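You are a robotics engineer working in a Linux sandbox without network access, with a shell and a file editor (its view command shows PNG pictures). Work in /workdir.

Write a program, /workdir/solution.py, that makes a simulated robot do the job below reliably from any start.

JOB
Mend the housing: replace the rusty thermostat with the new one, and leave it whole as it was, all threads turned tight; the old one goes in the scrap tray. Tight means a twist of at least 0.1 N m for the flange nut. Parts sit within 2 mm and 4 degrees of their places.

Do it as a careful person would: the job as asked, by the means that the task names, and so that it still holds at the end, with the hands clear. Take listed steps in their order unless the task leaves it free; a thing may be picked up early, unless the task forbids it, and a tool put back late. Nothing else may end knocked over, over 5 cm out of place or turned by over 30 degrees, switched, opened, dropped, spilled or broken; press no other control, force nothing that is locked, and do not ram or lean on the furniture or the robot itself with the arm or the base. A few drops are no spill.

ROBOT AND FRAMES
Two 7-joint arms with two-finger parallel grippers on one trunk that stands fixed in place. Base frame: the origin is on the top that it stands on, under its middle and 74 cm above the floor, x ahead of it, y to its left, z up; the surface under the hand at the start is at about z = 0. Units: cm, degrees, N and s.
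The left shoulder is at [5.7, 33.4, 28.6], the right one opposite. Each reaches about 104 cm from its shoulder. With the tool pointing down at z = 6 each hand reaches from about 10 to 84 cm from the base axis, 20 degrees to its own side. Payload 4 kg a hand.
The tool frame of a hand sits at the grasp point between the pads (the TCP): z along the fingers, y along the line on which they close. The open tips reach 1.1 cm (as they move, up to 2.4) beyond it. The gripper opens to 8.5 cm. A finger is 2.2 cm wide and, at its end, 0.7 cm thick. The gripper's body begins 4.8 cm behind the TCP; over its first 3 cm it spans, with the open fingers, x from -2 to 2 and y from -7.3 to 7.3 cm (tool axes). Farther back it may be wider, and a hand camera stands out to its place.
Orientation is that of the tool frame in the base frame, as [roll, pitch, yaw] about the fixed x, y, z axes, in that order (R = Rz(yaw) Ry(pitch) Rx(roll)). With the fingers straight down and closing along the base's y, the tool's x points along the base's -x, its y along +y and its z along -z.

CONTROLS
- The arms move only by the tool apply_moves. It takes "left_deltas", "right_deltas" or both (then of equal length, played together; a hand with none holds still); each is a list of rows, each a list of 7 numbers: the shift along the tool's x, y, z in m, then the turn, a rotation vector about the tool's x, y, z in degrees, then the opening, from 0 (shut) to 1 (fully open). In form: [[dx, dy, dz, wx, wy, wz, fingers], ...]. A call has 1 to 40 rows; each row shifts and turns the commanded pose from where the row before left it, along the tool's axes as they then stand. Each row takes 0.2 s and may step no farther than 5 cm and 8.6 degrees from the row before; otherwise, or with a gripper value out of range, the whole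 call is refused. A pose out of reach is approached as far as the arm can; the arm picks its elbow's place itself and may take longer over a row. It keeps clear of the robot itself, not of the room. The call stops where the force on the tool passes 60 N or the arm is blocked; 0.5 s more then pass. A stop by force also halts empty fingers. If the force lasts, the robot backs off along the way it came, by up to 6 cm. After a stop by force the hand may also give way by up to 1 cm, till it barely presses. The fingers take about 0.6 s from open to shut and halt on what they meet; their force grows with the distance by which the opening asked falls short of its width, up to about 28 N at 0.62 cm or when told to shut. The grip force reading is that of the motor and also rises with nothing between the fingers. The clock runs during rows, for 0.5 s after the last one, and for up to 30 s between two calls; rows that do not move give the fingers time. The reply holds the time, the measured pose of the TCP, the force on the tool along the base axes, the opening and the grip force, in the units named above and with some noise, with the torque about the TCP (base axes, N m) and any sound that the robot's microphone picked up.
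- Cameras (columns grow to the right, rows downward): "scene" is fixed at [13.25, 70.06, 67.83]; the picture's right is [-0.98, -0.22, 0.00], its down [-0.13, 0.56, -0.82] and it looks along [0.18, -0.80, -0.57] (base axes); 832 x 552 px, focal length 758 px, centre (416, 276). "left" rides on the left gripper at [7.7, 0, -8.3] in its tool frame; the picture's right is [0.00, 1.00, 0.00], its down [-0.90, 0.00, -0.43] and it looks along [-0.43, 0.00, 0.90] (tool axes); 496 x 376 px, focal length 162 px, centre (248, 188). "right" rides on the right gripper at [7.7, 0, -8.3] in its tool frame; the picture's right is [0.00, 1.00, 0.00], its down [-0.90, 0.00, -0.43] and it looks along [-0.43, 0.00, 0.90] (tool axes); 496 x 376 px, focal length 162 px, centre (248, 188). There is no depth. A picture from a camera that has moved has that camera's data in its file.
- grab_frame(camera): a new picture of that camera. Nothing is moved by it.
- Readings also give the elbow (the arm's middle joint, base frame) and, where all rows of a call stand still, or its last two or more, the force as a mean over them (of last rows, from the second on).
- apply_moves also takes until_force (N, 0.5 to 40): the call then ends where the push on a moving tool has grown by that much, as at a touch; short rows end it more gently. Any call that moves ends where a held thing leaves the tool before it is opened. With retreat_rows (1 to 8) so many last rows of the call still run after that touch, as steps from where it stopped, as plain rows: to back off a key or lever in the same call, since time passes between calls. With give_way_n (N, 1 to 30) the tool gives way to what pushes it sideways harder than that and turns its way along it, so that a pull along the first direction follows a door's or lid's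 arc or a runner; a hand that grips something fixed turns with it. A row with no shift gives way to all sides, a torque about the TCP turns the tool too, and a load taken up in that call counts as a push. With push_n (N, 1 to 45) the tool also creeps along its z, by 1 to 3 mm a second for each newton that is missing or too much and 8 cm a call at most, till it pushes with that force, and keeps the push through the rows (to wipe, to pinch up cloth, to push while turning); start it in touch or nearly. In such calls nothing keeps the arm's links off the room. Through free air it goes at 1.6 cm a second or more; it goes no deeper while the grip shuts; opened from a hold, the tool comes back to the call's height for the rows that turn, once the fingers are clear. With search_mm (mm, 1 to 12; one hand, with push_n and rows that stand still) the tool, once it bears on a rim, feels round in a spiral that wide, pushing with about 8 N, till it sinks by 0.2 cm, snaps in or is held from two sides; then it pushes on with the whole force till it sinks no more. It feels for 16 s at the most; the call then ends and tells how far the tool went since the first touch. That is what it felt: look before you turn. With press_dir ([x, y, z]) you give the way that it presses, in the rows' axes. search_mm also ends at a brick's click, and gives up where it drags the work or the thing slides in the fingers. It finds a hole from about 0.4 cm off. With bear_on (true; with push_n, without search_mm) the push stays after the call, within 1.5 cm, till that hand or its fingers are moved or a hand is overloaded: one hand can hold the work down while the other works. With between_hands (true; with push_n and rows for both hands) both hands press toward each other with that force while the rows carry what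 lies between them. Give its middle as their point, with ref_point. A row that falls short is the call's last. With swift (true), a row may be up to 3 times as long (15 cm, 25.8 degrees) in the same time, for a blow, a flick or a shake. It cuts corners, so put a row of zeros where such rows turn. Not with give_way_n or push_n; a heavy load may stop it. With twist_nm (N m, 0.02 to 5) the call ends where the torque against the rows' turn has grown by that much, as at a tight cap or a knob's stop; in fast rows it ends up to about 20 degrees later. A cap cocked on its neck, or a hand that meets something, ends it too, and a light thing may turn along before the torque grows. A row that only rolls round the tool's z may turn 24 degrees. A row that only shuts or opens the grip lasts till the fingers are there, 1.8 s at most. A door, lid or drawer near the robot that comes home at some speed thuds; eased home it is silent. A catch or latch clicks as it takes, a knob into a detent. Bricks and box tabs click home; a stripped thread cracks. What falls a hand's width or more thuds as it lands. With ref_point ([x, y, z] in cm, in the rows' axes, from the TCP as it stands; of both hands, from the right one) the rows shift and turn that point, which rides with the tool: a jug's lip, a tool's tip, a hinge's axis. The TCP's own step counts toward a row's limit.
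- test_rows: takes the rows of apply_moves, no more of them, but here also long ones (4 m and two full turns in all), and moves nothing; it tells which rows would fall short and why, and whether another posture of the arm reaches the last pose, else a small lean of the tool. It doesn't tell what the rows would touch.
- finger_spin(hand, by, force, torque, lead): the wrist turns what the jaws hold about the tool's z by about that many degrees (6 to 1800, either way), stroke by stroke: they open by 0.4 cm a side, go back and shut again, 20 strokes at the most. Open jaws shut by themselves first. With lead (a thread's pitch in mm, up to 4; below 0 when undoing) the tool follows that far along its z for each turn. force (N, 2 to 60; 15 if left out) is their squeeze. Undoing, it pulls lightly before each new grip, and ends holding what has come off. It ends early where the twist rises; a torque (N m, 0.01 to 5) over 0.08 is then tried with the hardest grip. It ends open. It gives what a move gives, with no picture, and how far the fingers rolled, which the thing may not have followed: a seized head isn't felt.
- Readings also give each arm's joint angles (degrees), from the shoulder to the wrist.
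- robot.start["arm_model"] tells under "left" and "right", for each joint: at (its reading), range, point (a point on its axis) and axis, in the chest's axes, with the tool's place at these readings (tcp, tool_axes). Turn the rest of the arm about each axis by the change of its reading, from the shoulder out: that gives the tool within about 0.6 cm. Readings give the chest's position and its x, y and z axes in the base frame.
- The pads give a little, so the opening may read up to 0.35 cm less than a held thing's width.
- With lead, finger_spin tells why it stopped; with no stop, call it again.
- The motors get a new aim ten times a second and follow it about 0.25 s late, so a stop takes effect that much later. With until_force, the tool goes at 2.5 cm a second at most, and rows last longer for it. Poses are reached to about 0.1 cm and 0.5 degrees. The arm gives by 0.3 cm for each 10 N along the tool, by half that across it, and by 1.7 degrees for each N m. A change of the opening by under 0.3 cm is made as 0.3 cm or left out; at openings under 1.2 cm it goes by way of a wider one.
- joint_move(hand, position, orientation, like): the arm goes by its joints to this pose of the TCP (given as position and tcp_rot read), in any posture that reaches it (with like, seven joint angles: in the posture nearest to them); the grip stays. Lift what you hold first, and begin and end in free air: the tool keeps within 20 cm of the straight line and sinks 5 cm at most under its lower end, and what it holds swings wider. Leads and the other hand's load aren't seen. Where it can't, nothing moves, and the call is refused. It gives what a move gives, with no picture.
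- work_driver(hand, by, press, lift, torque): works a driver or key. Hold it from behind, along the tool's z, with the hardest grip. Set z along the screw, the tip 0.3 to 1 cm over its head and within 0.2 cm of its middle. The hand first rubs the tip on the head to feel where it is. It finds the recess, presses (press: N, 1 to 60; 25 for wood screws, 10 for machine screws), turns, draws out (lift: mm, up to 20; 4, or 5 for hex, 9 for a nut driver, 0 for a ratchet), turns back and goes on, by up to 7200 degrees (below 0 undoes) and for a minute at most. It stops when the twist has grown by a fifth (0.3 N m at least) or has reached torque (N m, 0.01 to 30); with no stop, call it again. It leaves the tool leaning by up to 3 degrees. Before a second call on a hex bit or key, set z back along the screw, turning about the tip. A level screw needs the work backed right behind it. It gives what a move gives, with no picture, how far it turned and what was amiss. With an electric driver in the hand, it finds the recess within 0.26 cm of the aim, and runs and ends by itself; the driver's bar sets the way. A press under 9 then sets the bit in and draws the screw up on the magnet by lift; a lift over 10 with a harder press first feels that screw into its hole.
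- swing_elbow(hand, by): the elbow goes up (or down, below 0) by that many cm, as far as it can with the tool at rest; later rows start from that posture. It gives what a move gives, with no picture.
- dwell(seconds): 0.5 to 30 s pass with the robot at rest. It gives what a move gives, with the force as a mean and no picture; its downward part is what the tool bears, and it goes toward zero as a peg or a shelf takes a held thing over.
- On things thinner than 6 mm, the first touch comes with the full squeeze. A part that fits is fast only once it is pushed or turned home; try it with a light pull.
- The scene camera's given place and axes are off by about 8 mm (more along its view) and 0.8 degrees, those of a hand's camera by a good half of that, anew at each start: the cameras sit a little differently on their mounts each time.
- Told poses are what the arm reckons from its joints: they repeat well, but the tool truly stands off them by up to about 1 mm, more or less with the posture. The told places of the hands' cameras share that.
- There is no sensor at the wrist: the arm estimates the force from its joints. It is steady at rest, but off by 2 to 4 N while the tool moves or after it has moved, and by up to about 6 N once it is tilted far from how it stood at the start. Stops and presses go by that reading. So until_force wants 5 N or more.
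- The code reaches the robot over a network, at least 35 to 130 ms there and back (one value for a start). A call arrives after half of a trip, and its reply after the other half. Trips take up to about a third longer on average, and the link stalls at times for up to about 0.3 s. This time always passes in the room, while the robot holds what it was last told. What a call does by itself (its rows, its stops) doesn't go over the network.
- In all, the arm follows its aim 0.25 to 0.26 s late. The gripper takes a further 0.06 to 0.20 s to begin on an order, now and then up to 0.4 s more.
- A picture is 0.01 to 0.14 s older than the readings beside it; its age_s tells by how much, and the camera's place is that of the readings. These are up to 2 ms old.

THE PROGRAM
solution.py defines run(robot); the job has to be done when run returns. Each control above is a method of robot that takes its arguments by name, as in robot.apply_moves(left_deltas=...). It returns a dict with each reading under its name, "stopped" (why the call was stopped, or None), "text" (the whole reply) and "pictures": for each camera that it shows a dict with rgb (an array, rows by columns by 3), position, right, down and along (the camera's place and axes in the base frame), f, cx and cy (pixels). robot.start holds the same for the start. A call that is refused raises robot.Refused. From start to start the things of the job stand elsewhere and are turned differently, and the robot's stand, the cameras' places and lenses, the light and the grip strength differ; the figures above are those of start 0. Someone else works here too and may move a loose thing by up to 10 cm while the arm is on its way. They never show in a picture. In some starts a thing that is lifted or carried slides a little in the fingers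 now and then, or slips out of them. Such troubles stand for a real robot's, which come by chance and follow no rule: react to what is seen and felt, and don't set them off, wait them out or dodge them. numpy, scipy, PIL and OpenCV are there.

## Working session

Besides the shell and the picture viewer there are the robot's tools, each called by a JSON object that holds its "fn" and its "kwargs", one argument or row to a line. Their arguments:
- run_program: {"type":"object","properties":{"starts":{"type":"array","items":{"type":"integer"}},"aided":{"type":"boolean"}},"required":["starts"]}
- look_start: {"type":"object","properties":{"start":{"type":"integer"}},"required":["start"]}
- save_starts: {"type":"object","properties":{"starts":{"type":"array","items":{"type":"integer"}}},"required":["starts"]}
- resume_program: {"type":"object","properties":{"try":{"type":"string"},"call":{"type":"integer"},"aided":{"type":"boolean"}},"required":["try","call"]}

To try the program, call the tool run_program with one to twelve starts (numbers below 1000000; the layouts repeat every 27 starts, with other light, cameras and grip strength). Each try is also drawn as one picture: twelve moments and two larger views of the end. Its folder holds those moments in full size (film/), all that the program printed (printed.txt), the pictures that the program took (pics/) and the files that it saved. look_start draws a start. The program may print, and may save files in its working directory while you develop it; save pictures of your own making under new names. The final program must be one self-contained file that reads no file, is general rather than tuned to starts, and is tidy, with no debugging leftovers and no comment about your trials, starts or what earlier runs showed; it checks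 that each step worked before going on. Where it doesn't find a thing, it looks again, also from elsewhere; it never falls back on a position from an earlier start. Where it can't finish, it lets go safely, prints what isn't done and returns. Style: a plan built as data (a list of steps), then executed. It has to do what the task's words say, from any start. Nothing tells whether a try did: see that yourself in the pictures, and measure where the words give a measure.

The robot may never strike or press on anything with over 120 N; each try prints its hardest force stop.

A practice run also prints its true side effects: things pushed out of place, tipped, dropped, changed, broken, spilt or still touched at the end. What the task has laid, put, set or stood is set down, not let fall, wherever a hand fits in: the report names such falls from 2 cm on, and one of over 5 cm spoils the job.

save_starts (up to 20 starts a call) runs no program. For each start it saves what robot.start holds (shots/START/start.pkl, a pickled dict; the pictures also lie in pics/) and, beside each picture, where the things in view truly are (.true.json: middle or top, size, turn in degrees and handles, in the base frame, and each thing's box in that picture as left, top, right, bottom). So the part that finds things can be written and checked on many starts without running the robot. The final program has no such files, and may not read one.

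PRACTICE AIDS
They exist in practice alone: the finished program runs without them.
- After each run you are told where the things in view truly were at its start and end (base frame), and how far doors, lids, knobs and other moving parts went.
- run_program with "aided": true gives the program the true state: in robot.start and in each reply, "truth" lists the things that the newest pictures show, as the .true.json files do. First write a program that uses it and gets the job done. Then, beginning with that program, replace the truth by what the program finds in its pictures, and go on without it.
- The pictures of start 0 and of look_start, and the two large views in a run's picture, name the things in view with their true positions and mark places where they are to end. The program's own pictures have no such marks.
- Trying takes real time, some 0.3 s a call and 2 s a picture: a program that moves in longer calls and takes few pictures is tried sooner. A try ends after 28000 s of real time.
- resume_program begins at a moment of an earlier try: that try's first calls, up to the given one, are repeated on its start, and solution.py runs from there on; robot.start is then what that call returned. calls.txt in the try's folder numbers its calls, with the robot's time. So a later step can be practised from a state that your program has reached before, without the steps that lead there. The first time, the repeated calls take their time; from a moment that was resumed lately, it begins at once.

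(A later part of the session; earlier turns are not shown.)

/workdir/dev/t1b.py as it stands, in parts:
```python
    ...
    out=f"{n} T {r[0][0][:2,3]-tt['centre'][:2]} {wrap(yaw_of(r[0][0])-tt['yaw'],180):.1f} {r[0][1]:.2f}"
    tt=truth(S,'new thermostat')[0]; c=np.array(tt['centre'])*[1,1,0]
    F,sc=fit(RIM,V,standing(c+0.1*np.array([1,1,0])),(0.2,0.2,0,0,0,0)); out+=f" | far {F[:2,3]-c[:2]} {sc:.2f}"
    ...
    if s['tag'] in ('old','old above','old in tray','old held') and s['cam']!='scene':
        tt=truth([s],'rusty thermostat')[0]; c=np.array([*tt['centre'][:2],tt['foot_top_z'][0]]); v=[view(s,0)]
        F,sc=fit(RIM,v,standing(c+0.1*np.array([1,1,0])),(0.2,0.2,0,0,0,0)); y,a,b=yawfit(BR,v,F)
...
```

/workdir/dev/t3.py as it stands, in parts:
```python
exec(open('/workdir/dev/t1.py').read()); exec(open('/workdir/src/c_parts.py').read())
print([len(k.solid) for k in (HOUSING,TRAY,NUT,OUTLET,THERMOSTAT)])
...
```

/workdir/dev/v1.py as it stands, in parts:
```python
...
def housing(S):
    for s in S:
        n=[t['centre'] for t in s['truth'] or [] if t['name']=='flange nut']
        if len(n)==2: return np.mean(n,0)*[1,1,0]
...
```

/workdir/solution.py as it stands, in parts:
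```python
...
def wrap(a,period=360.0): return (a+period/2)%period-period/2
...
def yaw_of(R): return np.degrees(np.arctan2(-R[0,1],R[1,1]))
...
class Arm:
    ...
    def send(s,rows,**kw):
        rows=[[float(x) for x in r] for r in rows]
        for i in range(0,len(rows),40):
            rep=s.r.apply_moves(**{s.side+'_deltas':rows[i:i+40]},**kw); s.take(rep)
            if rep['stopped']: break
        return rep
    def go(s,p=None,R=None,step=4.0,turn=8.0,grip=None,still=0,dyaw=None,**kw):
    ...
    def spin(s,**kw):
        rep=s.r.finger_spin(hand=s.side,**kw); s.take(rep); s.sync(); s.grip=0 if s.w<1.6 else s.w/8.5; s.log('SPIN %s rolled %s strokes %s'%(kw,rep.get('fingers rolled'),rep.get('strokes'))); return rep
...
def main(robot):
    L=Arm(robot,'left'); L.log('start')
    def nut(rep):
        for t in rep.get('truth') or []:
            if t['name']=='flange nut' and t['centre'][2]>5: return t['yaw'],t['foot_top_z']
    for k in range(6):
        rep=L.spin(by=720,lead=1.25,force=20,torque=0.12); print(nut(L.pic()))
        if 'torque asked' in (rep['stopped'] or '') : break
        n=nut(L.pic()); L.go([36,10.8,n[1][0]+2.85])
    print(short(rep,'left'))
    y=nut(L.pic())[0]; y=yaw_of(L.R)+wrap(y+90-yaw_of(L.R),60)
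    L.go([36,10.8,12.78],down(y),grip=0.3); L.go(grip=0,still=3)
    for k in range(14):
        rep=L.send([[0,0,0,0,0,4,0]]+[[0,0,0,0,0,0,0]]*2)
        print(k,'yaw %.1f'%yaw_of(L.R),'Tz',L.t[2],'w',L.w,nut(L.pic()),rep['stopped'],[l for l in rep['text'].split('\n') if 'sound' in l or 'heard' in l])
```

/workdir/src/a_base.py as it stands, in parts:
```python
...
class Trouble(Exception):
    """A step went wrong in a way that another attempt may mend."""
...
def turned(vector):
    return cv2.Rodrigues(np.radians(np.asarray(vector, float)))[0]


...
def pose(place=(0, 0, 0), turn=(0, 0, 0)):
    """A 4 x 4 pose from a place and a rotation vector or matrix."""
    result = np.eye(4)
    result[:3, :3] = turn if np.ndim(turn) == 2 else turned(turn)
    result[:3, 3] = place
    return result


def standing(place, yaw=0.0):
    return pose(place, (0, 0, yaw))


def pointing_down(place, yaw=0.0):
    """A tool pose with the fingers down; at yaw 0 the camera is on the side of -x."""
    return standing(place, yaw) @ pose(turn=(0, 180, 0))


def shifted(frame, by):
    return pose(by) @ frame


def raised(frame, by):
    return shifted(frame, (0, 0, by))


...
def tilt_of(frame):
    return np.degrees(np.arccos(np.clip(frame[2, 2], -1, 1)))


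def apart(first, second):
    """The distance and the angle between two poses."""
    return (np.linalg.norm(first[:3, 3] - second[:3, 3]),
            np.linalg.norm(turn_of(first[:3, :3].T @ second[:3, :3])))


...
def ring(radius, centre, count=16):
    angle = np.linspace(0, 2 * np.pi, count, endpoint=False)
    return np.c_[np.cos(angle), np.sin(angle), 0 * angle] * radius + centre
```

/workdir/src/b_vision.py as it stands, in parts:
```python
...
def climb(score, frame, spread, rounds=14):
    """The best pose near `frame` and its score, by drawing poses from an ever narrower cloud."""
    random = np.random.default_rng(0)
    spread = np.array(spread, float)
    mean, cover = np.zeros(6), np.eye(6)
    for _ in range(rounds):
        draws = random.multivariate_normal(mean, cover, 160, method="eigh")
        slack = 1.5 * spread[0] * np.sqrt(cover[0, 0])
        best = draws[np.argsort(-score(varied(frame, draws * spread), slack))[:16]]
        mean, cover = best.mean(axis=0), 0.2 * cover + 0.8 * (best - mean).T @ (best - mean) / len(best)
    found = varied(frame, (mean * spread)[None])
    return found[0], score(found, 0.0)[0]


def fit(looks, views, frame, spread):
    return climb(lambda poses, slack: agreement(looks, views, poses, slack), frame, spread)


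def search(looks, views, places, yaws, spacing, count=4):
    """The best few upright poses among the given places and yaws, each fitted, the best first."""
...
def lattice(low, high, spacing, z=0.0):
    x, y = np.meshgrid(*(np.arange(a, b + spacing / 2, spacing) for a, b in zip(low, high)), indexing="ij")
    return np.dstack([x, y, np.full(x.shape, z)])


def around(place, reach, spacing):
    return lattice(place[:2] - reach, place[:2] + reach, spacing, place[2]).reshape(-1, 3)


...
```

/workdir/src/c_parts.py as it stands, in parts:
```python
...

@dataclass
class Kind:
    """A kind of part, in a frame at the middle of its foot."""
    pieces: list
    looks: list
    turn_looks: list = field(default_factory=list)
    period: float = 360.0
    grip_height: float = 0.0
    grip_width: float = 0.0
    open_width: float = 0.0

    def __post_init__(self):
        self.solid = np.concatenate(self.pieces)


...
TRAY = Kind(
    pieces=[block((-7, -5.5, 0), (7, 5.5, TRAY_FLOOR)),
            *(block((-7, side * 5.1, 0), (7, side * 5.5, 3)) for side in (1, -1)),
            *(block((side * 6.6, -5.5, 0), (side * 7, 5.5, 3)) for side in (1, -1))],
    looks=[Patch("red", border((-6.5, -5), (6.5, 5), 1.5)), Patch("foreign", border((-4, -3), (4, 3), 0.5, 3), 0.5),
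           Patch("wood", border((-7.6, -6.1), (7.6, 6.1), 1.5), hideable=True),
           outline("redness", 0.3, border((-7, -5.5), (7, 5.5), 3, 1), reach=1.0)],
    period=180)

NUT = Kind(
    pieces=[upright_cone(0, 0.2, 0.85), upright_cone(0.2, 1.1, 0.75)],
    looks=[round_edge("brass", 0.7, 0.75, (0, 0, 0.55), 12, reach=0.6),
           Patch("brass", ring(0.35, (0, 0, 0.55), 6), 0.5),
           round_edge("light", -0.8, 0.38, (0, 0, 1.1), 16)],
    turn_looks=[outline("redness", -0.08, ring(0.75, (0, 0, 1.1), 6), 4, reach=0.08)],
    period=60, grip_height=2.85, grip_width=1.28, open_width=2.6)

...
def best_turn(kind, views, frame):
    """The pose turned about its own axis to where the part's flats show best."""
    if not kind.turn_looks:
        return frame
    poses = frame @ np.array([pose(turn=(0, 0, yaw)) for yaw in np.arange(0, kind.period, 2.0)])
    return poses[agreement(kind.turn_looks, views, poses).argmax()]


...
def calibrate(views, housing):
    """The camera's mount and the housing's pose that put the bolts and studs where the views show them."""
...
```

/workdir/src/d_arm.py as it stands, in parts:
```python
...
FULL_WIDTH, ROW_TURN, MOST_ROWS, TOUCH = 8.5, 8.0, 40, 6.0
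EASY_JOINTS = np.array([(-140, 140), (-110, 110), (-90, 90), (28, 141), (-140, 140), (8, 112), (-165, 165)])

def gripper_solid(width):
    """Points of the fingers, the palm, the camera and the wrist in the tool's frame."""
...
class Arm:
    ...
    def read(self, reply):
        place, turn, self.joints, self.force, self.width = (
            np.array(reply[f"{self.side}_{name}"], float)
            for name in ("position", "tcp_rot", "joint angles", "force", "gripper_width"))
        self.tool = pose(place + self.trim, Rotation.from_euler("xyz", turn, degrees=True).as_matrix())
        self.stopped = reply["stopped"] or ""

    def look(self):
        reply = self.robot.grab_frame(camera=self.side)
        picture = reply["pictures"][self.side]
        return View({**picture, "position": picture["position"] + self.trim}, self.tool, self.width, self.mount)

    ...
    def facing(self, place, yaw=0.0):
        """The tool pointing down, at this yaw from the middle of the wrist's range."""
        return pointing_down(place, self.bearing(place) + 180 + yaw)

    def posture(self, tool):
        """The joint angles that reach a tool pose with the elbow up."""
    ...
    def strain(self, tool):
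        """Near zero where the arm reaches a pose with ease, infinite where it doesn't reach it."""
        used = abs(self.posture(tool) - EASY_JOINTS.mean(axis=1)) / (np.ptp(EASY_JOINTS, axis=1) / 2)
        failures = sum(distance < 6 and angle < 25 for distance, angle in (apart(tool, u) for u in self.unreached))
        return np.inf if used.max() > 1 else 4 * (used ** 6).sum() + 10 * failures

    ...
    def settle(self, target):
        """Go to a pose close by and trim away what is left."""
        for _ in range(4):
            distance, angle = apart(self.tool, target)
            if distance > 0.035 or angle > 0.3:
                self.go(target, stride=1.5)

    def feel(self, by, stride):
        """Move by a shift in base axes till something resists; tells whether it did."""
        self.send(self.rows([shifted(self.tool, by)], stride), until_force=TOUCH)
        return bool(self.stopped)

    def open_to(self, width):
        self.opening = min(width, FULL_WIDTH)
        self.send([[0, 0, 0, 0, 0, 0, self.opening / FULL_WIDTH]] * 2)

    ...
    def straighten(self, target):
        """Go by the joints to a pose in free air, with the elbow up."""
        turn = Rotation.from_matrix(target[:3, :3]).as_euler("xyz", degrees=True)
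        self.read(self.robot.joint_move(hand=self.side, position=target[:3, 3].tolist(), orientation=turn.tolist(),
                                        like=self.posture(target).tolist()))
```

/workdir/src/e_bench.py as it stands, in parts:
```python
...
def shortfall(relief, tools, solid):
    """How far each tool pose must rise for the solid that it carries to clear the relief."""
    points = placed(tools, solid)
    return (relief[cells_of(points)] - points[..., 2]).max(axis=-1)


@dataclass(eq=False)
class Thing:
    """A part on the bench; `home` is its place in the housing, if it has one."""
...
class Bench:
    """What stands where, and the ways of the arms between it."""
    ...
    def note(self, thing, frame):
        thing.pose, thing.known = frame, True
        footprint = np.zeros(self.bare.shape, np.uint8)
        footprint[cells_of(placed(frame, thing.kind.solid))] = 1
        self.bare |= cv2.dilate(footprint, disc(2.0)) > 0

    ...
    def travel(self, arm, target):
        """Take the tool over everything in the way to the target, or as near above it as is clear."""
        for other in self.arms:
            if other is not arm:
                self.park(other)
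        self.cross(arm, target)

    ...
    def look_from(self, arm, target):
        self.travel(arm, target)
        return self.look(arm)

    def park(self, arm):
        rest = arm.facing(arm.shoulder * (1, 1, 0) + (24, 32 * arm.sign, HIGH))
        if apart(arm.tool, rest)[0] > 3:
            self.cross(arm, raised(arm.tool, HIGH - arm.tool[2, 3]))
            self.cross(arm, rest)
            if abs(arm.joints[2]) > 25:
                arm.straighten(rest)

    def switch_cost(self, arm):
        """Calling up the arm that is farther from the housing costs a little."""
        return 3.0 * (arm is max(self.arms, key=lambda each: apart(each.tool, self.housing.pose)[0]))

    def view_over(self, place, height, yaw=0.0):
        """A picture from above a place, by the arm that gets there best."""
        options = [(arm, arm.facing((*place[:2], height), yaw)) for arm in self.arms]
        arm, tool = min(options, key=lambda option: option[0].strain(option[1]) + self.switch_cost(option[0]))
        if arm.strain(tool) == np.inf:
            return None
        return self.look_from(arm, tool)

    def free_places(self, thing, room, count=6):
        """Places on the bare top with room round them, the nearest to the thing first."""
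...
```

```bash
cd /workdir && grep -l -i spin runs/*/printed.txt; grep -h -i -A3 "spin" runs/0{05,06,07,08,09,13,15}_start0/printed.txt | cut -c1-420 | head -60; cat dev/e5.py dev/e6.py
```

```text
runs/005_start0/printed.txt
runs/006_start0/printed.txt
runs/007_start0/printed.txt
runs/008_start0/printed.txt
runs/009_start0/printed.txt
runs/015_start0/printed.txt
SPIN {'by': -120, 'lead': -1.25, 'force': 30} clock: 18.2 | left_position: [36.02, 10.74, 12.56] | left_tcp_rot: [179.8, -0.1, -150.2] | left_force: [2.6, 1.4, 1.2] | left_mean force: [2.72, 1.37, 1.16] | left_wrist_torque: [-0.22, 0.34, -0.11] | left_gripper_width: 2.31 | left_grasp_force: 0.0 | left_joint angles: [-8.4, 45.4, -71.3, 113.8, 50.6, 60.7, 63.4] | fingers rolled: -120.0 | strokes: 2
   T flange nut [36.0, 10.8, 10.5] 0.0 0 [1.7, 1.7, 1.1] [9.9, 11.0]
   T flange nut [36.0, 1.2, 10.5] -90.0 0 [1.7, 1.7, 1.1] [9.9, 11.0]
SPIN {'by': -120, 'lead': -1.25, 'force': 30} clock: 28.8 | left_position: [36.02, 10.75, 12.59] | left_tcp_rot: [179.8, 0.2, -30.1] | left_force: [-0.1, 0.5, 0.9] | left_mean force: [-0.1, 0.6, 0.87] | left_wrist_torque: [0.05, 0.11, -0.07] | left_gripper_width: 2.12 | left_grasp_force: 0.1 | left_joint angles: [8.6, 28.9, -37.9, 114.4, 24.5, 45.0, -30.7] | fingers rolled: -120.0 | strokes: 2
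   T flange nut [36.0, 10.8, 10.5] 120.0 0 [1.7, 1.7, 1.1] [10.0, 11.1]
   T flange nut [36.0, 1.2, 10.5] -90.0 0 [1.7, 1.7, 1.1] [9.9, 11.0]
SPIN {'by': -120, 'lead': -1.25, 'force': 30} clock: 39.1 | left_position: [36.02, 10.77, 12.63] | left_tcp_rot: [-179.9, 0.2, 89.8] | left_force: [2.0, 1.5, 2.0] | left_mean force: [2.11, 1.51, 2.02] | left_wrist_torque: [-0.18, 0.24, -0.11] | left_gripper_width: 2.12 | left_grasp_force: 0.1 | left_joint angles: [33.8, 23.4, -3.1, 115.4, 1.6, 41.2, -127.7] | fingers rolled: -120.0 | strokes: 2
   T flange nut [36.0, 10.8, 10.6] -120.0 0 [1.7, 1.7, 1.1] [10.0, 11.1]
   T flange nut [36.0, 1.2, 10.5] -90.0 0 [1.7, 1.7, 1.1] [9.9, 11.0]
SPIN {'by': -720, 'lead': -1.25, 'force': 30} clock: 110.1 | left_position: [36.04, 10.76, 12.92] | left_tcp_rot: [179.9, 0.4, 90.2] | left_force: [0.3, 2.3, 3.0] | left_mean force: [0.28, 2.29, 3.04] | left_wrist_torque: [-0.35, 0.14, 0.0] | left_gripper_width: 2.12 | left_grasp_force: 0.2 | left_joint angles: [69.6, 27.6, 45.8, 116.8, -27.8, 46.5, -97.5] | fingers rolled: -720.0 | strokes: 6
   T flange nut [36.0, 10.8, 10.8] -120.0 0 [1.7, 1.7, 1.1] [10.3, 11.4]
   T flange nut [36.0, 1.2, 10.5] -90.0 0 [1.7, 1.7, 1.1] [9.9, 11.0]
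SPIN {'by': -720, 'lead': -1.25, 'force': 30} clock: 179.3 | left_position: [36.03, 10.8, 13.16] | left_tcp_rot: [-180.0, 0.5, 90.8] | left_force: [-0.1, 1.8, 2.5] | left_mean force: [0.03, 1.78, 2.58] | left_wrist_torque: [-0.14, 0.05, 0.01] | left_gripper_width: 2.12 | left_grasp_force: 0.0 | left_joint angles: [70.3, 27.5, 47.1, 116.6, -28.2, 47.2, -97.5] | fingers rolled: -720.0 | strokes: 6
   T flange nut [36.0, 10.8, 11.1] -119.0 0 [1.7, 1.7, 1.1] [10.5, 11.6]
   T flange nut [36.0, 1.2, 10.5] -90.0 0 [1.7, 1.7, 1.1] [9.9, 11.0]
--
SPIN {'by': -240, 'lead': -1.25, 'force': 30} clock: 202.2 | left_position: [36.08, 10.77, 13.21] | left_tcp_rot: [-179.5, 0.5, 151.1] | left_force: [1.4, 1.1, 1.4] | left_mean force: [1.42, 1.23, 1.35] | left_wrist_torque: [-0.26, 0.42, -0.04] | left_gripper_width: 2.12 | left_grasp_force: 0.0 | left_joint angles: [79.2, 33.0, 62.2, 117.0, -38.2, 52.5, -147.1] | fingers rolled: -240.0 | strokes: 3
   T flange nut [36.0, 10.8, 11.1] 121.0 0 [1.7, 1.7, 1.1] [10.6, 11.7]
   T flange nut [36.0, 1.2, 10.5] -90.0 0 [1.7, 1.7, 1.1] [9.9, 11.0]
SPIN {'by': -240, 'lead': -1.25, 'force': 30} clock: 222.0 | left_position: [36.05, 10.77, 13.89] | left_tcp_rot: [-179.5, -0.1, -168.8] | left_force: [0.3, -0.5, 0.8] | left_wrist_torque: [0.18, 0.07, -0.16] | left_gripper_width: 1.28 | left_grasp_force: 27.5 | left_joint angles: [87.4, 46.4, 83.8, 116.5, -51.5, 68.0, -172.3] | fingers rolled: -220.0 | strokes: 2 | stopped: it has come off its thread and is still he
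   T flange nut [36.0, 10.8, 11.8] -19.0 1 [1.7, 1.7, 1.1] [11.2, 12.4]
   T flange nut [36.0, 1.2, 10.5] -90.0 0 [1.7, 1.7, 1.1] [9.9, 11.0]
left go [36.05 10.77 14.89] -> [36.07 10.79 14.83] [-179.5, -0.1, -168.8] F [0.9 1.7 3.2] T [-0.23  0.23 -0.04] w 1.28 27.6 t 223.6 None []
--
SPIN {'by': 360, 'lead': 1.25, 'force': 20, 'torque': 0.15} clock: 277.3 | left_position: [36.0, 10.76, 13.23] | left_tcp_rot: [179.8, -0.7, -0.1] | left_force: [0.8, 0.4, 3.0] | left_mean force: [0.51, 0.33, 2.93] | left_wrist_torque: [0.03, 0.21, -0.06] | left_gripper_width: 2.12 | left_grasp_force: 0.0 | left_joint angles: [54.6, 23.0, 23.8, 116.4, -13.3, 42.5, -22.6] | fingers rolled: 360.0 | strokes: 3
   T flange nut [36.0, 10.8, 11.1] -30.0 0 [1.7, 1.7, 1.1] [10.5, 11.6]
   T flange nut [36.0, 1.2, 10.5] -90.0 0 [1.7, 1.7, 1.1] [9.9, 11.0]
SPIN {'by': 1800, 'lead': 1.25, 'force': 20, 'torque': 0.15} clock: 340.1 | left_position: [35.95, 10.75, 13.11] | left_tcp_rot: [179.3, 0.8, 99.6] | left_force: [2.2, -0.4, 2.2] | left_mean force: [2.08, -0.41, 2.24] | left_wrist_torque: [0.02, 0.44, -0.04] | left_gripper_width: 2.12 | left_grasp_force: 0.1 | left_joint angles: [-9.2, 44.2, -71.9, 114.7, 50.6, 59.6, 173.3] | fingers rolled: 980.0 | strokes: 6
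   T flange nut [36.0, 10.8, 10.7] 70.0 0 [1.7, 1.7, 1.1] [10.2, 11.3]
   T flange nut [36.0, 1.2, 10.5] -90.0 0 [1.7, 1.7, 1.1] [9.9, 11.0]
SPIN {'by': 1800, 'lead': 1.25, 'force': 20, 'torque': 0.15} clock: 415.6 | left_position: [35.94, 10.81, 12.93] | left_tcp_rot: [-178.3, 0.3, -126.8] | left_force: [0.4, 0.5, 0.6] | left_mean force: [0.35, 0.44, 0.54] | left_wrist_torque: [0.14, 0.07, -0.03] | left_gripper_width: 2.12 | left_grasp_force: 0.1 | left_joint angles: [8.4, 27.4, -38.2, 116.0, 25.4, 43.0, 64.8] | fingers rolled: 811.0 | strokes: 7 | stopp
   T flange nut [36.0, 10.8, 10.5] -37.0 0 [1.7, 1.7, 1.1] [9.9, 11.0]
   T flange nut [36.0, 1.2, 10.5] -90.0 0 [1.7, 1.7, 1.1] [9.9, 11.0]
--
SPIN {'by': -1800, 'lead': -1.25, 'force': 25} clock: 82.3 | left_position: [36.06, 10.8, 12.79] | left_tcp_rot: [-179.5, 0.4, -169.8] | left_force: [-0.3, 2.4, 2.4] | left_mean force: [-0.48, 2.38, 2.24] | left_wrist_torque: [-0.24, 0.04, -0.07] | left_gripper_width: 2.12 | left_grasp_force: 0.0 | left_joint angles: [85.4, 42.1, 76.4, 117.6, -48.7, 60.8, -175.1] | fingers rolled: -791.0 | strokes: 6
   T flange nut [36.0, 10.8, 10.7] -20.0 0 [1.7, 1.7, 1.1] [10.2, 11.3]
   T flange nut [36.0, 1.2, 10.5] -90.0 0 [1.7, 1.7, 1.1] [9.9, 11.0]
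SPIN {'by': -1800, 'lead': -1.25, 'force': 25} clock: 151.6 | left_position: [36.01, 10.8, 13.04] | left_tcp_rot: [-179.6, 0.4, -170.0] | left_force: [-0.4, 0.7, 3.8] | left_mean force: [-0.45, 0.52, 3.84] | left_wrist_torque: [-0.08, 0.06, 0.06] | left_gripper_width: 2.12 | left_grasp_force: 0.0 | left_joint angles: [85.7, 42.1, 76.8, 117.4, -48.4, 61.2, -175.2] | fingers rolled: -720.0 | strokes: 5
   T flange nut [36.0, 10.8, 11.0] -20.0 0 [1.7, 1.7, 1.1] [10.4, 11.5]
   T flange nut [36.0, 1.2, 10.5] -90.0 0 [1.7, 1.7, 1.1] [9.9, 11.0]
SPIN {'by': -1800, 'lead': -1.25, 'force': 25} clock: 218.4 | left_position: [35.97, 10.82, 13.89] | left_tcp_rot: [180.0, 0.2, -169.8] | left_force: [0.3, 0.5, 1.8] | left_wrist_torque: [0.01, 0.17, -0.13] | left_gripper_width: 1.28 | left_grasp_force: 27.6 | left_joint angles: [87.8, 45.9, 83.3, 116.5, -50.6, 67.1, -172.5] | fingers rolled: -720.0 | strokes: 5 | stopped: it has come off its thread and is still held
   T flange nut [36.0, 10.8, 11.7] -20.0 0 [1.7, 1.7, 1.1] [11.2, 12.3]
   T flange nut [36.0, 1.2, 10.5] -90.0 0 [1.7, 1.7, 1.1] [9.9, 11.0]
left go [35.97 10.82 15.89] -> [35.94 10.8  15.9 ] [179.9, 0.3, -169.8] F [2.3 2.  4. ] T [-0.22  0.22 -0.09] w 1.28 28.0 t 219.9 None []
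--
SPIN {'by': -1800, 'lead': -1.25, 'force': 25} clock: 245.6 | left_position: [19.74, 14.72, 12.38] | left_tcp_rot: [-179.2, 0.1, -125.5] | left_force: [-0.1, 2.0, 2.6] | left_mean force: [-0.16, 1.89, 2.49] | left_wrist_torque: [-0.16, 0.07, -0.06] | left_gripper_width: 0.0 | left_grasp_force: 21.0 | left_joint angles: [94.0, 88.5, 140.6, 141.5, -46.5, 117.4, -175.3] | stops so far: 1, the hardest at 60 N | fingers r
   T flange nut [41.1, 21.7, 0.6] 15.0 0 [1.7, 1.7, 1.1] [0.0, 1.1]
   T flange nut [36.0, 1.2, 10.5] -90.0 0 [1.7, 1.7, 1.1] [9.9, 11.0]
SPIN {'by': -1800, 'lead': -1.25, 'force': 25} clock: 247.7 | left_position: [19.74, 14.72, 12.38] | left_tcp_rot: [-179.2, 0.1, -125.5] | left_force: [-0.3, 1.9, 2.6] | left_mean force: [-0.19, 1.9, 2.51] | left_wrist_torque: [-0.16, 0.04, -0.06] | left_gripper_width: 0.0 | left_grasp_force: 20.8 | left_joint angles: [94.0, 88.5, 140.6, 141.5, -46.5, 117.4, -175.3] | stops so far: 1, the hardest at 60 N | fingers ro
   T flange nut [41.1, 21.7, 0.6] 15.0 0 [1.7, 1.7, 1.1] [0.0, 1.1]
   T flange nut [36.0, 1.2, 10.5] -90.0 0 [1.7, 1.7, 1.1] [9.9, 11.0]
SPIN {'by': -1800, 'lead': -1.25, 'force': 25} clock: 249.8 | left_position: [19.74, 14.72, 12.38] | left_tcp_rot: [-179.2, 0.1, -125.5] | left_force: [-0.1, 2.0, 2.5] | left_mean force: [-0.17, 1.89, 2.51] | left_wrist_torque: [-0.18, 0.06, -0.06] | left_gripper_width: 0.0 | left_grasp_force: 20.9 | left_joint angles: [94.0, 88.5, 140.6, 141.5, -46.5, 117.4, -175.3] | stops so far: 1, the hardest at 60 N | fingers r
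   T flange nut [41.1, 21.7, 0.6] 15.0 0 [1.7, 1.7, 1.1] [0.0, 1.1]
   T flange nut [36.0, 1.2, 10.5] -90.0 0 [1.7, 1.7, 1.1] [9.9, 11.0]
SPIN {'by': -1800, 'lead': -1.25, 'force': 25} clock: 251.9 | left_position: [19.74, 14.72, 12.38] | left_tcp_rot: [-179.2, 0.1, -125.5] | left_force: [-0.2, 1.9, 2.4] | left_mean force: [-0.17, 1.92, 2.52] | left_wrist_torque: [-0.16, 0.04, -0.06] | left_gripper_width: 0.0 | left_grasp_force: 20.7 | left_joint angles: [94.0, 88.5, 140.6, 141.5, -46.5, 117.4, -175.3] | stops so far: 1, the hardest at 60 N | fingers r
   T flange nut [41.1, 21.7, 0.6] 15.0 0 [1.7, 1.7, 1.1] [0.0, 1.1]
   T flange nut [36.0, 1.2, 10.5] -90.0 0 [1.7, 1.7, 1.1] [9.9, 11.0]
SPIN {'by': -1800, 'lead': -1.25, 'force': 25} clock: 254.0 | left_position: [19.74, 14.72, 12.38] | left_tcp_rot: [-179.2, 0.1, -125.5] | left_force: [-0.2, 1.9, 2.4] | left_mean force: [-0.18, 1.93, 2.49] | left_wrist_torque: [-0.17, 0.05, -0.07] | left_gripper_width: 0.0 | left_grasp_force: 20.6 | left_joint angles: [94.0, 88.5, 140.6, 141.5, -46.5, 117.4, -175.3] | stops so far: 1, the hardest at 60 N | fingers r
   T flange nut [41.1, 21.7, 0.6] 15.0 0 [1.7, 1.7, 1.1] [0.0, 1.1]
   T flange nut [36.0, 1.2, 10.5] -90.0 0 [1.7, 1.7, 1.1] [9.9, 11.0]
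def run(robot):
    L=Arm(robot,'left'); R=Arm(robot,'right')
    R.go([36,-25,30],down())
    upright(L,[36,10.8,26],120)
    unscrew(L,36,10.8,120)
    setdown(L,42,24,2.5,120,0.35)
    unscrew(L,36,1.2,120)
    setdown(L,36,26,2.5,120,0.35)
    L.go([36,6,24],down(180),grip=0.7); L.pic()
def unscrew(L,x,y,yaw):
    L.go([x,y,20],down(yaw),grip=0.3); L.go([x,y,15]); L.pic('nut above'); L.fine([x,y,12.45])
    for i in range(6):
        by=-300; n=13; op=0.26
        rep=L.send([[0,0,0,0,0,0,0]]+[[0,0,0,0,0,by/n,0]]*n); L.log('fwd'); tr(rep,'nut')
        rep=L.send([[0,0,0,0,0,0,op],[0,0,-0.00104,0,0,0,op]]+[[0,0,0,0,0,-by/n,op]]*n); L.log('back'); tr(rep,'nut')
    L.sync()
    for i in range(3):
        rep=L.spin(by=-1800,lead=-1.25,force=25); tr(rep,'nut')
        if 'come off' in rep['text']: break
    L.grip=0
    L.go(L.p+[0,0,2],step=0.5); tr(L.pic('nut lifted'),'nut'); L.go([x,y,20])
def setdown(L,x,y,z,yaw,opening):
    L.go([x,y,20],down(yaw)); L.go([x,y,z+1]); L.go([x,y,z-1],step=0.2,until_force=6); tr(L.pic('down'),'nut')
    L.go(grip=opening); tr(L.pic('let go'),'nut'); L.go([x,y,z+4]); L.pic('above'); L.go([x,y,20]);L.pic('high')
def main(robot):
    L=Arm(robot,'left'); R=Arm(robot,'right')
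    R.go([36,-25,30],down())
    L.upright([36,10.8,26],120)
    print(robot.test_rows(left_deltas=[[0,0,0.1,0,0,0,1],[0.3,0,0,0,0,0,1],[0,0,0,0,0,200,1]]))
    unscrew(L,36,10.8,0)
    setdown(L,42,24,2.5,120,0.35)
    unscrew(L,36,1.2,0)
    setdown(L,36,26,2.5,120,0.35)
    L.go([36,6,24],down(180),grip=0.7); L.pic('outlet')
```

```bash
cd /workdir && python3 - <<'E'
p='/workdir/src/b_vision.py'
s=open(p).read()
s=s.replace("slack = 1.5 * spread[0] * np.sqrt(cover[0, 0])","slack = 1.5 * (spread * np.sqrt(cover.diagonal()))[:3].max()")
open(p,'w').write(s)
E
cat > src/f_job.py <<'E'


# ---------------------------------------------------------------- the job

PITCH_MM, TIGHT_NM, HOVER = 1.25, 0.2, 5.0
CALIBRATION_VIEWS = [(0, 30, 0), (-9, 20, 0), (0, 20, 0), (9, 20, 0), (0, 20, 45), (0, 20, 90), (0, 20, -45), (0, 20, -90)]


def alike(kind, frame, period=None):
    """The poses that a part can't tell from this one."""
    return [frame @ pose(turn=(0, 0, yaw)) for yaw in np.arange(0, 360, period or kind.period)]


def grips(kind):
    """The tool poses that hold a part from above, in its own frame."""
    return [pointing_down((0, 0, kind.grip_height), yaw) for yaw in np.arange(0, 360, min(kind.period, 180))]


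class Job(Bench):
    def survey(self):
        views = []
        for arm in self.arms:
            arm.go(shifted(arm.tool, (0, 3 * arm.sign, max(HIGH + 2 - arm.tool[2, 3], 0))))
        for arm in self.arms:
            arm.straighten(pointing_down(arm.shoulder * (1, 1, 0) + (30, -6 * arm.sign, HIGH), 180))
        views = [self.look(arm) for arm in self.arms]
        frame, score = search(HOUSING.looks, views, lattice((12, -30), (54, 36), 1.5).reshape(-1, 3),
                              np.arange(0, 360, 15), 1.5)[0]
        if score < 0.6:
            raise Trouble("the housing isn't in sight")
        self.mount_all(frame)
        for arm in self.arms:
            centre = self.housing.pose[:3, 3]
            views = [self.look_from(arm, arm.facing(centre + (0, aside, height), yaw))
                     for aside, height, yaw in CALIBRATION_VIEWS]
            arm.mount, frame = calibrate(views, self.housing.pose)
            if arm is self.arms[0]:
                self.mount_all(frame)
            else:
                arm.trim += self.housing.pose[:3, 3] - frame[:3, 3]
                arm.tool = shifted(arm.tool, arm.trim)
            self.trace("calibrated", arm, frame=frame)
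        for name in ("tray", "new thermostat"):
            self.find(self.things[name], views[:4])

    def mount_all(self, frame):
        self.note(self.housing, frame)
        for thing in self.things.values():
            if thing.fitted:
                self.note(thing, frame @ thing.home)

    def trace(self, *args, **options):
        pass

    def spot(self, thing, views, places, spacing):
        kind = thing.kind
        for other in self.things.values():
            if other is not thing and other.known and other.kind is kind:
                places = places[np.linalg.norm(places - other.pose[:3, 3], axis=1) > 2]
        yaws = [0] if kind.turn_looks else np.arange(0, kind.period, 12)
        frame, score = search(kind.looks, views, places, yaws, spacing, 3)[0]
        return best_turn(kind, views, frame), score

    def find(self, thing, views=()):
        spacing = {id(TRAY): 2.0, id(NUT): 0.45}.get(id(thing.kind), 0.7)
        everywhere = lattice((4, -46), (60, 56), spacing).reshape(-1, 3)
        centre = self.housing.pose[:3, 3]
        lookouts = [centre + (x, y, 0) for x, y in ((-8, 18), (-8, -18), (6, 26), (6, -26), (-14, 0))]
        if thing.pose is not None:
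            lookouts.insert(0, thing.pose[:3, 3])
        while True:
            if views:
                frame, score = self.spot(thing, views, everywhere, spacing)
                self.trace("find", None, thing=thing, frame=frame, score=score)
                if score > 0.35:
                    return self.note(thing, frame)
            if not lookouts:
                raise Trouble(f"the {thing.name} isn't in sight")
            place = lookouts.pop(0)
            views = [view for view in (self.view_over(place, 22, yaw) for yaw in (-40, 40)) if view]

    def choose(self, thing, goals, fitting):
        """The arm, the grip and the goal that make the easiest carry."""
        relief, solid = self.relief(0.2, [thing]), gripper_solid(thing.kind.open_width)
        options = []
        for arm, grip in product(self.arms, grips(thing.kind)):
            start = thing.pose @ grip
            cost = arm.strain(start) + self.switch_cost(arm)
            if cost == np.inf or not thing.fitted and shortfall(relief, start, solid) > 0:
                continue
            for goal in goals:
                end = goal @ grip
                if fitting or shortfall(relief, end, solid) <= 0:
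                    roll = abs(arm.posture(end)[6] - arm.posture(start)[6])
                    options.append((cost + arm.strain(end) + roll / 60 + apart(start, end)[0] / 4, arm, grip, goal))
        cost, *best = min(options, key=lambda option: option[0], default=(np.inf,))
        if cost == np.inf:
            raise Trouble(f"neither hand can carry the {thing.name}")
        return best

    def reach_for(self, arm, thing, grip):
        """Put the open fingers round a thing, after a last look at it."""
        kind = thing.kind
        arm.opening = kind.open_width
        view = self.look_from(arm, raised(thing.pose @ grip, HOVER))
        if not thing.fitted:
            frame, score = self.spot(thing, [view], around(thing.pose[:3, 3], 1.6, 0.4), 0.4)
            self.trace("hover", arm, thing=thing, frame=frame, score=score)
            if score < 0.4:
                thing.known = False
                raise Trouble(f"the {thing.name} isn't where it was")
            self.note(thing, min(alike(kind, frame), key=lambda each: apart(each, thing.pose)[1]))
        else:
            self.trace("hover fitted", arm, thing=thing)
        target = thing.pose @ grip
        arm.settle(raised(target, arm.tool[2, 3] - target[2, 3]))
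        if arm.feel(target[:3, 3] - arm.tool[:3, 3], 0.5):
            thing.known = thing.fitted
            raise Trouble(f"the fingers met something over the {thing.name}")
        arm.settle(target)

    def close_on(self, arm, thing, grip):
        kind = thing.kind
        for turn in (25, 20, 0):
            arm.open_to(0)
            if kind is not NUT or not turn or not 0.07 < arm.width - kind.grip_width < 0.3:
                break
            arm.open_to(kind.open_width)
            arm.go(arm.tool @ pose(turn=(0, 0, -turn * arm.sign * np.sign(arm.joints[6]))))
        self.trace("closed", arm, thing=thing)
        if abs(arm.width - kind.grip_width) > 0.3:
            thing.known = thing.fitted
            raise Trouble(f"the fingers didn't close on the {thing.name}")
        self.take_up(arm, thing, np.linalg.inv(grip))

    def take_up(self, arm, thing, held):
        arm.load, arm.grip, arm.opening, thing.fitted = thing, held, 0, False

    def check_hold(self, arm):
        """Measure how the load sits between the fingers now."""
        thing, view = arm.load, self.look(arm)
        spread = (0.1, 0.1, 0.4, 0, 0, 1) if thing.kind is OUTLET else (0, 0, 0.4, 0, 0, 0)
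        frame, score = fit(thing.kind.looks, [view], arm.tool @ arm.grip, spread)
        self.trace("hold", arm, thing=thing, frame=frame, score=score)
        if score > 0.3:
            arm.grip = np.linalg.inv(arm.tool) @ frame

    def carry(self, arm, goal):
        for _ in range(2):
            self.check_hold(arm)
            self.travel(arm, raised(goal @ np.linalg.inv(arm.grip), 1.0))
        self.check_hold(arm)

    def lower(self, arm, goal, mouth=0.0):
        """Lower the load till it touches, slowly where it enters; tells how far above its goal it ended."""
        target = goal @ np.linalg.inv(arm.grip)
        arm.settle(raised(target, arm.tool[2, 3] - target[2, 3]))
        for height, stride in ((mouth + 0.4, 0.4), (mouth - 0.4, 0.1), (0.4, 0.3), (-0.6, 0.1)):
            drop = target[2, 3] + height - arm.tool[2, 3]
            if drop < -0.05 and arm.feel((0, 0, drop), stride):
                break
        self.trace("lowered", arm, thing=arm.load, frame=goal)
        return arm.tool[2, 3] - target[2, 3]

    def let_go(self, arm, frame):
        thing, arm.load = arm.load, None
        arm.open_to(thing.kind.open_width)
        self.note(thing, frame)
        arm.go(raised(arm.tool, HOVER), stride=2.0)
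        view = self.look(arm)
        found, score = fit(thing.kind.looks, [view], frame, (0.2, 0.2, 0, 0, 0, 0 if thing.kind.turn_looks else 2))
        self.trace("let go", arm, thing=thing, frame=found, score=score)
        return found, score

    def fetch(self, thing, goals, fitting):
        if not thing.known:
            self.find(thing)
        arm, grip, goal = self.choose(thing, goals(), fitting)
        self.reach_for(arm, thing, grip)
        self.close_on(arm, thing, grip)
        return arm, goal

    def parking(self, thing):
        room = 6.0 if thing.kind is NUT else 10.0
        return [goal for place in self.free_places(thing, room)
                for goal in alike(thing.kind, standing(place, yaw_of(thing.pose)), 30)]

    def set_down(self, arm, goal):
        thing = arm.load
        self.carry(arm, goal)
        self.lower(arm, goal)
        self.note(thing, self.let_go(arm, goal)[0])

    def unscrew(self, name):
        nut = self.things[name]
        if not nut.fitted:
            return
        arm, grip, _ = self.choose(nut, self.parking(nut), False)
        self.reach_for(arm, nut, grip)
        for _ in range(6):
            arm.spin(by=-1800, lead=-PITCH_MM, force=25)
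            self.trace("spun", arm, thing=nut)
            if arm.stopped:
                break
        if "come off" not in arm.stopped:
            raise Trouble(f"the {name} doesn't come off")
        self.take_up(arm, nut, np.linalg.inv(grip))
        nut.pose = arm.tool @ arm.grip
        goals = self.parking(nut)
        self.set_down(arm, min(goals, key=lambda goal: self.place_cost(arm, goal)))

    def place_cost(self, arm, goal):
        end = goal @ np.linalg.inv(arm.grip)
        return arm.strain(end) + abs(arm.posture(end)[6] - arm.joints[6]) / 120 + apart(arm.tool, end)[0] / 4

    def lift_off(self, name):
        thing = self.things[name]
        if thing.fitted:
            self.set_down(*self.fetch(thing, lambda: self.parking(thing), False))

    def scrap(self, name):
        thing, tray = self.things[name], self.things["tray"]
        self.find(tray)
        arm, goal = self.fetch(thing, lambda: alike(thing.kind, raised(tray.pose, TRAY_FLOOR), 15), False)
        self.set_down(arm, goal)

    def seat(self, name):
        thing = self.things[name]
        home = self.housing.pose @ thing.home
        arm, goal = self.fetch(thing, lambda: alike(thing.kind, home), True)
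        self.carry(arm, goal)
        mouth = STUD_TOP - NECK_TOP if thing.kind is OUTLET else 0.4
        for offset in [(0, 0, 0), *ring(0.12, 0, 4), *ring(0.24, 0, 8)]:
            left = self.lower(arm, shifted(goal, offset), mouth)
            if left < 0.2:
                break
            arm.go(raised(arm.tool, 0.6), stride=0.3)
            self.check_hold(arm)
        else:
            raise Trouble(f"the {name} doesn't go in")
        self.let_go(arm, goal)
        thing.fitted = True

    def screw_on(self, name):
        nut = self.things[name]
        home = self.housing.pose @ nut.home
        mouth = raised(home, STUD_TOP - home[2, 3])
        arm, goal = self.fetch(nut, lambda: alike(NUT, mouth, 30), True)
        self.carry(arm, goal)
        left = self.lower(arm, goal)
        turn = [[0, 0, 0, 0, 0, 12, 0]] * 8
        arm.send(turn, push_n=6)
        self.trace("turned", arm, thing=nut)
        held = arm.feel((0, 0, 0.5), 0.1)
        self.trace("pulled", arm, thing=nut)
        if not held:
            raise Trouble(f"the {name} didn't catch its thread")
        arm.load = None
        arm.open_to(2.2)
        self.note(nut, home)
        nut.fitted = True
        depth = 0.0
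        for _ in range(6):
            arm.settle(pointing_down(mouth[:3, 3] + (0, 0, NUT.grip_height - 0.2 - depth), yaw_of(arm.tool)))
            arm.spin(by=1800, lead=PITCH_MM, force=20, torque=TIGHT_NM)
            self.trace("spun", arm, thing=nut)
            depth = min(depth + 0.3, 0.6)
            if arm.stopped:
                break
        if "torque asked" not in arm.stopped:
            raise Trouble(f"the {name} doesn't get tight")
        arm.go(raised(arm.tool, HOVER), stride=2.0)
        self.look(arm)

    def recover(self):
        for arm in self.arms:
            if arm.load:
                arm.load.pose = arm.tool @ arm.grip
                self.set_down(arm, min(self.parking(arm.load), key=lambda goal: self.place_cost(arm, goal)))
            elif arm.tool[2, 3] < HIGH - 6:
                arm.open_to(max(arm.width + 1.0, 2.2))
                arm.go(raised(arm.tool, HOVER), stride=2.0)

    def leave(self):
        for arm in self.arms:
            self.park(arm)


PLAN = [
    ("find the parts", Job.survey),
    ("take the first nut off", Job.unscrew, "first nut"),
    ("take the second nut off", Job.unscrew, "second nut"),
    ("lift the outlet off", Job.lift_off, "outlet"),
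    ("put the rusty thermostat in the tray", Job.scrap, "rusty thermostat"),
    ("seat the new thermostat", Job.seat, "new thermostat"),
    ("put the outlet back", Job.seat, "outlet"),
    ("screw the first nut on", Job.screw_on, "first nut"),
    ("screw the second nut on", Job.screw_on, "second nut"),
]


def run(robot):
    job = Job(robot, [
        Thing("housing", HOUSING), Thing("tray", TRAY),
        Thing("first nut", NUT, standing((0, STUD_Y, NECK_TOP + BOSS_HEIGHT)), fitted=True),
        Thing("second nut", NUT, standing((0, -STUD_Y, NECK_TOP + BOSS_HEIGHT)), fitted=True),
        Thing("outlet", OUTLET, standing((0, 0, NECK_TOP)), fitted=True),
        Thing("rusty thermostat", THERMOSTAT, standing((0, 0, SEAT_Z), 90), fitted=True),
        Thing("new thermostat", THERMOSTAT, standing((0, 0, SEAT_Z), 90))])
    for number, (words, action, *names) in enumerate(PLAN):
        for attempt in range(4):
            try:
                job.recover()  if attempt else None
                action(job, *names)
                break
            except Trouble as trouble:
                print(f"{words}: {trouble}")
        else:
            print("Not done:", "; ".join(step[0] for step in PLAN[number:]))
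            break
    job.leave()
E
cat > dev/harness.py <<'E'


# ================================================================ practice harness (never in the final program)
import pickle as _pickle, time as _time, traceback as _tb
_LOG = open("log.txt", "w"); _SHOTS = []; _STATE = {"truth": {}, "clock": 0, "calls": 0, "fresh": []}
_NAMES = {"first nut": "flange nut", "second nut": "flange nut", "outlet": "water outlet", "tray": "scrap tray"}
np.set_printoptions(precision=2, suppress=True, linewidth=250)


def _log(*a):
    print(f"{_STATE['clock']:7.1f} #{_STATE['calls']}", *a, file=_LOG, flush=True)


class _Spy:
    def __init__(self, robot):
        self._robot, self.start, self.Refused = robot, robot.start, robot.Refused

    def __getattr__(self, name):
        def call(**kw):
            reply = getattr(self._robot, name)(**kw)
            _STATE["calls"] += 1
            _STATE["clock"] = reply.get("clock", _STATE["clock"])
            _STATE["fresh"] = [t for t in reply.get("truth") or [] if "centre" in t]
            side = kw.get("hand") or kw.get("camera") or ("left" if "left_deltas" in kw else "right")
            if name != "grab_frame" and side + "_position" in reply:
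                opts = {k: v for k, v in kw.items() if not k.endswith("deltas") and k not in ("hand", "like", "orientation")}
                sound = [l for l in reply["text"].split("\n") if "sound" in l or "heard" in l or "rolled" in l]
                _log("   .", name[:6], side[0], len(kw.get(side + "_deltas", ())), opts if name != "joint_move" else "",
                     np.array(reply[side + "_position"]), np.round(reply[side + "_tcp_rot"]), "w", reply[side + "_gripper_width"],
                     "F", np.array(reply[side + "_force"]), "Tz", reply[side + "_wrist_torque"][2],
                     "j", np.round(reply[side + "_joint angles"]).astype(int)[[2, 6]], (reply["stopped"] or "")[:110], *sound)
            if name == "grab_frame":
                _STATE["picture"] = reply["pictures"][side]
            return reply
        return call


def _true(thing, near):
    found = [t for t in _STATE["fresh"] if t["name"] == _NAMES.get(thing.name, thing.name)]
    if not found:
        return None
    t = min(found, key=lambda t: np.linalg.norm(np.array(t["centre"]) - near))
    yaw = t["yaw"] + (90 if thing.kind in (OUTLET, NUT) else 0)
    place = np.array([*t["centre"][:2], t["foot_top_z"][0]])
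    if thing.kind is OUTLET and t["tilt"] < 10:
        place += turned((0, 0, yaw)) @ (1.2, 0, 0)
    return place, yaw, t["tilt"]


Kind.__eq__ = lambda a, b: a is b


def _trace(self, tag, arm, thing=None, frame=None, score=None, **more):
    text = ""
    if tag == "calibrated":
        nuts = [t["centre"] for t in _STATE["fresh"] if t["name"] == "flange nut"]
        text = f"mount {arm.mount} at {frame[:2, 3]} yaw {yaw_of(frame):.2f} " + (f"err {frame[:2, 3] - np.mean(nuts, 0)[:2]}" if len(nuts) == 2 else "")
    elif thing is not None:
        guess = arm.tool @ arm.grip if arm is not None and arm.load is thing else thing.pose
        est = guess if frame is None else frame
        text = f"{thing.name} est {est[:3, 3]} {yaw_of(est):.0f} tilt {tilt_of(est):.0f}"
        true = _true(thing, est[:3, 3])
        if true:
            text += f" ERR {est[:3, 3] - true[0]} {wrap(yaw_of(est) - true[1], thing.kind.period):.1f} true tilt {true[2]}"
            if arm is not None:
                text += f" inhand {arm.tool[:3, :3].T @ (true[0] - arm.tool[:3, 3])}"
        if arm is not None:
            text += f" w {arm.width}"
    _log(tag.upper(), arm.side[0] if arm else "", text, "" if score is None else f"score {score:.2f}", more or "")
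    if _SHOTS:
        _SHOTS[-1].setdefault("tags", []).append((tag, thing and thing.name, frame, score, _STATE["calls"]))


Job.trace = _trace
_look = Arm.look


def _spied_look(arm):
    view = _look(arm)
    picture = dict(_STATE["picture"]); picture["position"] = picture["position"] + arm.trim
    picture["rgb"] = cv2.imencode(".png", np.asarray(picture["rgb"]))[1]
    _SHOTS.append(dict(pic=picture, tool=arm.tool.copy(), w=float(arm.width), side=arm.side, truth=_STATE["fresh"], call=_STATE["calls"],
                       load=arm.load and arm.load.name, grip=arm.grip, mount=arm.mount.copy(), trim=arm.trim.copy(),
                       things={n: (t.pose, t.known, t.fitted) for n, t in _STATE["job"].things.items()}))
    _log("   pic", len(_SHOTS) - 1)
    return view


Arm.look = _spied_look
_init = Bench.__init__


def _spied_init(self, *a, **k):
    _STATE["job"] = self
    _init(self, *a, **k)


Bench.__init__ = _spied_init
_trouble = Trouble.__init__


def _spied_trouble(self, text):
    _trouble(self, text)
    _log("TROUBLE", text, [(t["name"], t["centre"], t["tilt"]) for t in _STATE["fresh"] if t["name"] in ("flange nut", "water outlet") or "thermo" in t["name"]])


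Trouble.__init__ = _spied_trouble
_run = run


def run(robot):
    started = _time.process_time()
    try:
        _run(_Spy(robot))
    except Exception:
        _log(_tb.format_exc()); print(_tb.format_exc()[-700:])
    finally:
        _pickle.dump(dict(shots=_SHOTS, mounts={a.side: a.mount for a in _STATE["job"].arms}, bare=_STATE["job"].bare), open("shots.pkl", "wb"))
        print("end", _STATE["clock"], "s,", _STATE["calls"], "calls,", len(_SHOTS), "pictures, cpu", round(_time.process_time() - started))
E
cat > dev/build.sh <<'E'
#!/bin/bash
cd /workdir; cat src/*.py "$@" > solution.py; python3 -c "import ast;ast.parse(open('solution.py').read())" && wc -l solution.py
E
chmod +x dev/build.sh; dev/build.sh dev/harness.py
cat > dev/fake.py <<'E'
# dry run of the geometry code with no pictures
import pickle,time
src=''.join(open(f'/workdir/src/{f}').read() for f in sorted(__import__('os').listdir('/workdir/src')))
exec(src)
np.set_printoptions(precision=2,suppress=True,linewidth=200)
class R: start=pickle.load(open('/workdir/shots/0/start.pkl','rb'))
for side in ('left','right'):
    a=Arm(R,side); print(a.shoulder,a.links,a.joints,a.posture(a.tool),a.strain(a.tool))
    for p,y in (((36,10.8,12.6),0),((36,10.8,12.6),90),((20,-13,6),180),((45,20,3),180),((14,24,6),180)):
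        t=pointing_down(p,y); print(p,y,a.posture(t),round(a.strain(t),2))
    w=a.arc(pointing_down((20,-13,6),20),4,1); print([round(a.posture(x)[6]) for x in w], w[-1]-pointing_down((20,-13,6),20))
print(len(gripper_solid(3)))
E
python3 dev/fake.py
```

```text
1128 solution.py
[ 6.   33.   28.56] [42.08 31.45 30.95] [-38.2  20.2 -61.2  82.   17.6  88.  157.9] [  4.36  11.19   0.    83.32  -0.1   85.48 175.64] inf
(36, 10.8, 12.6) 0 [ 36.5   23.26   0.   115.57   0.    41.17 143.5 ] 1.85
(36, 10.8, 12.6) 90 [ 36.5   23.26   0.   115.57   0.    41.17  53.5 ] 0.13
(20, -13, 6) 180 [ 73.07  40.48   0.    98.2   -0.    41.32 -73.07] 0.13
(45, 20, 3) 180 [ 18.43  38.32   0.   113.15  -0.    28.53 -18.43] 0.27
(14, 24, 6) 180 [  48.37   18.98    0.    164.02 -180.      3.    131.63] inf
[176, 170, 165, 160, 155, 150, 144, 139, 134, 129, 123, 118, 113, 108, 103, 97, 92, 87] [[ 0.  0.  0. -0.]
 [ 0.  0. -0.  0.]
 [-0.  0.  0.  0.]
 [ 0.  0.  0.  0.]]
[  6.   -33.    28.56] [42.08 31.44 30.95] [-10.3  19.  -49.2  82.3  14.3  85.1 141.6] [ 24.51  12.96   0.    83.43  -0.09  83.57 155.6 ] 2.8485098566476577
(36, 10.8, 12.6) 0 [ 55.59  39.72   0.    83.84   0.    56.44 124.41] 0.76
(36, 10.8, 12.6) 90 [  55.59   39.72    0.     83.84   -0.     56.44 -145.59] 1.91
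(20, -13, 6) 180 [ 55.01  22.86   0.   142.28  -0.    14.87 -55.01] inf
(45, 20, 3) 180 [ 53.65  63.03   0.    52.8   -0.    64.17 -53.65] 0.28
(14, 24, 6) 180 [ 82.01  50.02   0.    76.36  -0.    53.62 -82.01] 0.26
[156, 155, 154, 153, 152, 151, 150, 149, 148, 147, 146, 145] [[ 0. -0.  0.  0.]
 [ 0.  0.  0.  0.]
 [-0. -0.  0.  0.]
 [ 0.  0.  0.  0.]]
1580
```

```bash
cd /workdir && python3 - <<'E'
def sub(p,a,b,n=1):
    s=open(p).read(); assert a in s,(p,a); open(p,'w').write(s.replace(a,b))
sub('src/c_parts.py','@dataclass\nclass Kind','@dataclass(eq=False)\nclass Kind')
sub('src/c_parts.py','    period: float = 360.0\n','    period: float = 360.0\n    spacing: float = 0.7\n')
sub('src/c_parts.py','    period=180)','    period=180, spacing=2.0)')
sub('src/c_parts.py','period=60, grip','period=60, spacing=0.45, grip')
sub('src/f_job.py','spacing = {id(TRAY): 2.0, id(NUT): 0.45}.get(id(thing.kind), 0.7)','spacing = thing.kind.spacing')
sub('src/d_arm.py','(28, 141)','(28, 143)')
sub('dev/harness.py','Kind.__eq__ = lambda a, b: a is b\n','')
E
dev/build.sh dev/harness.py; wc -l src/*
```

```text
1128 solution.py
   84 src/a_base.py
  175 src/b_vision.py
  149 src/c_parts.py
  143 src/d_arm.py
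  138 src/e_bench.py
  321 src/f_job.py
 1010 total
```

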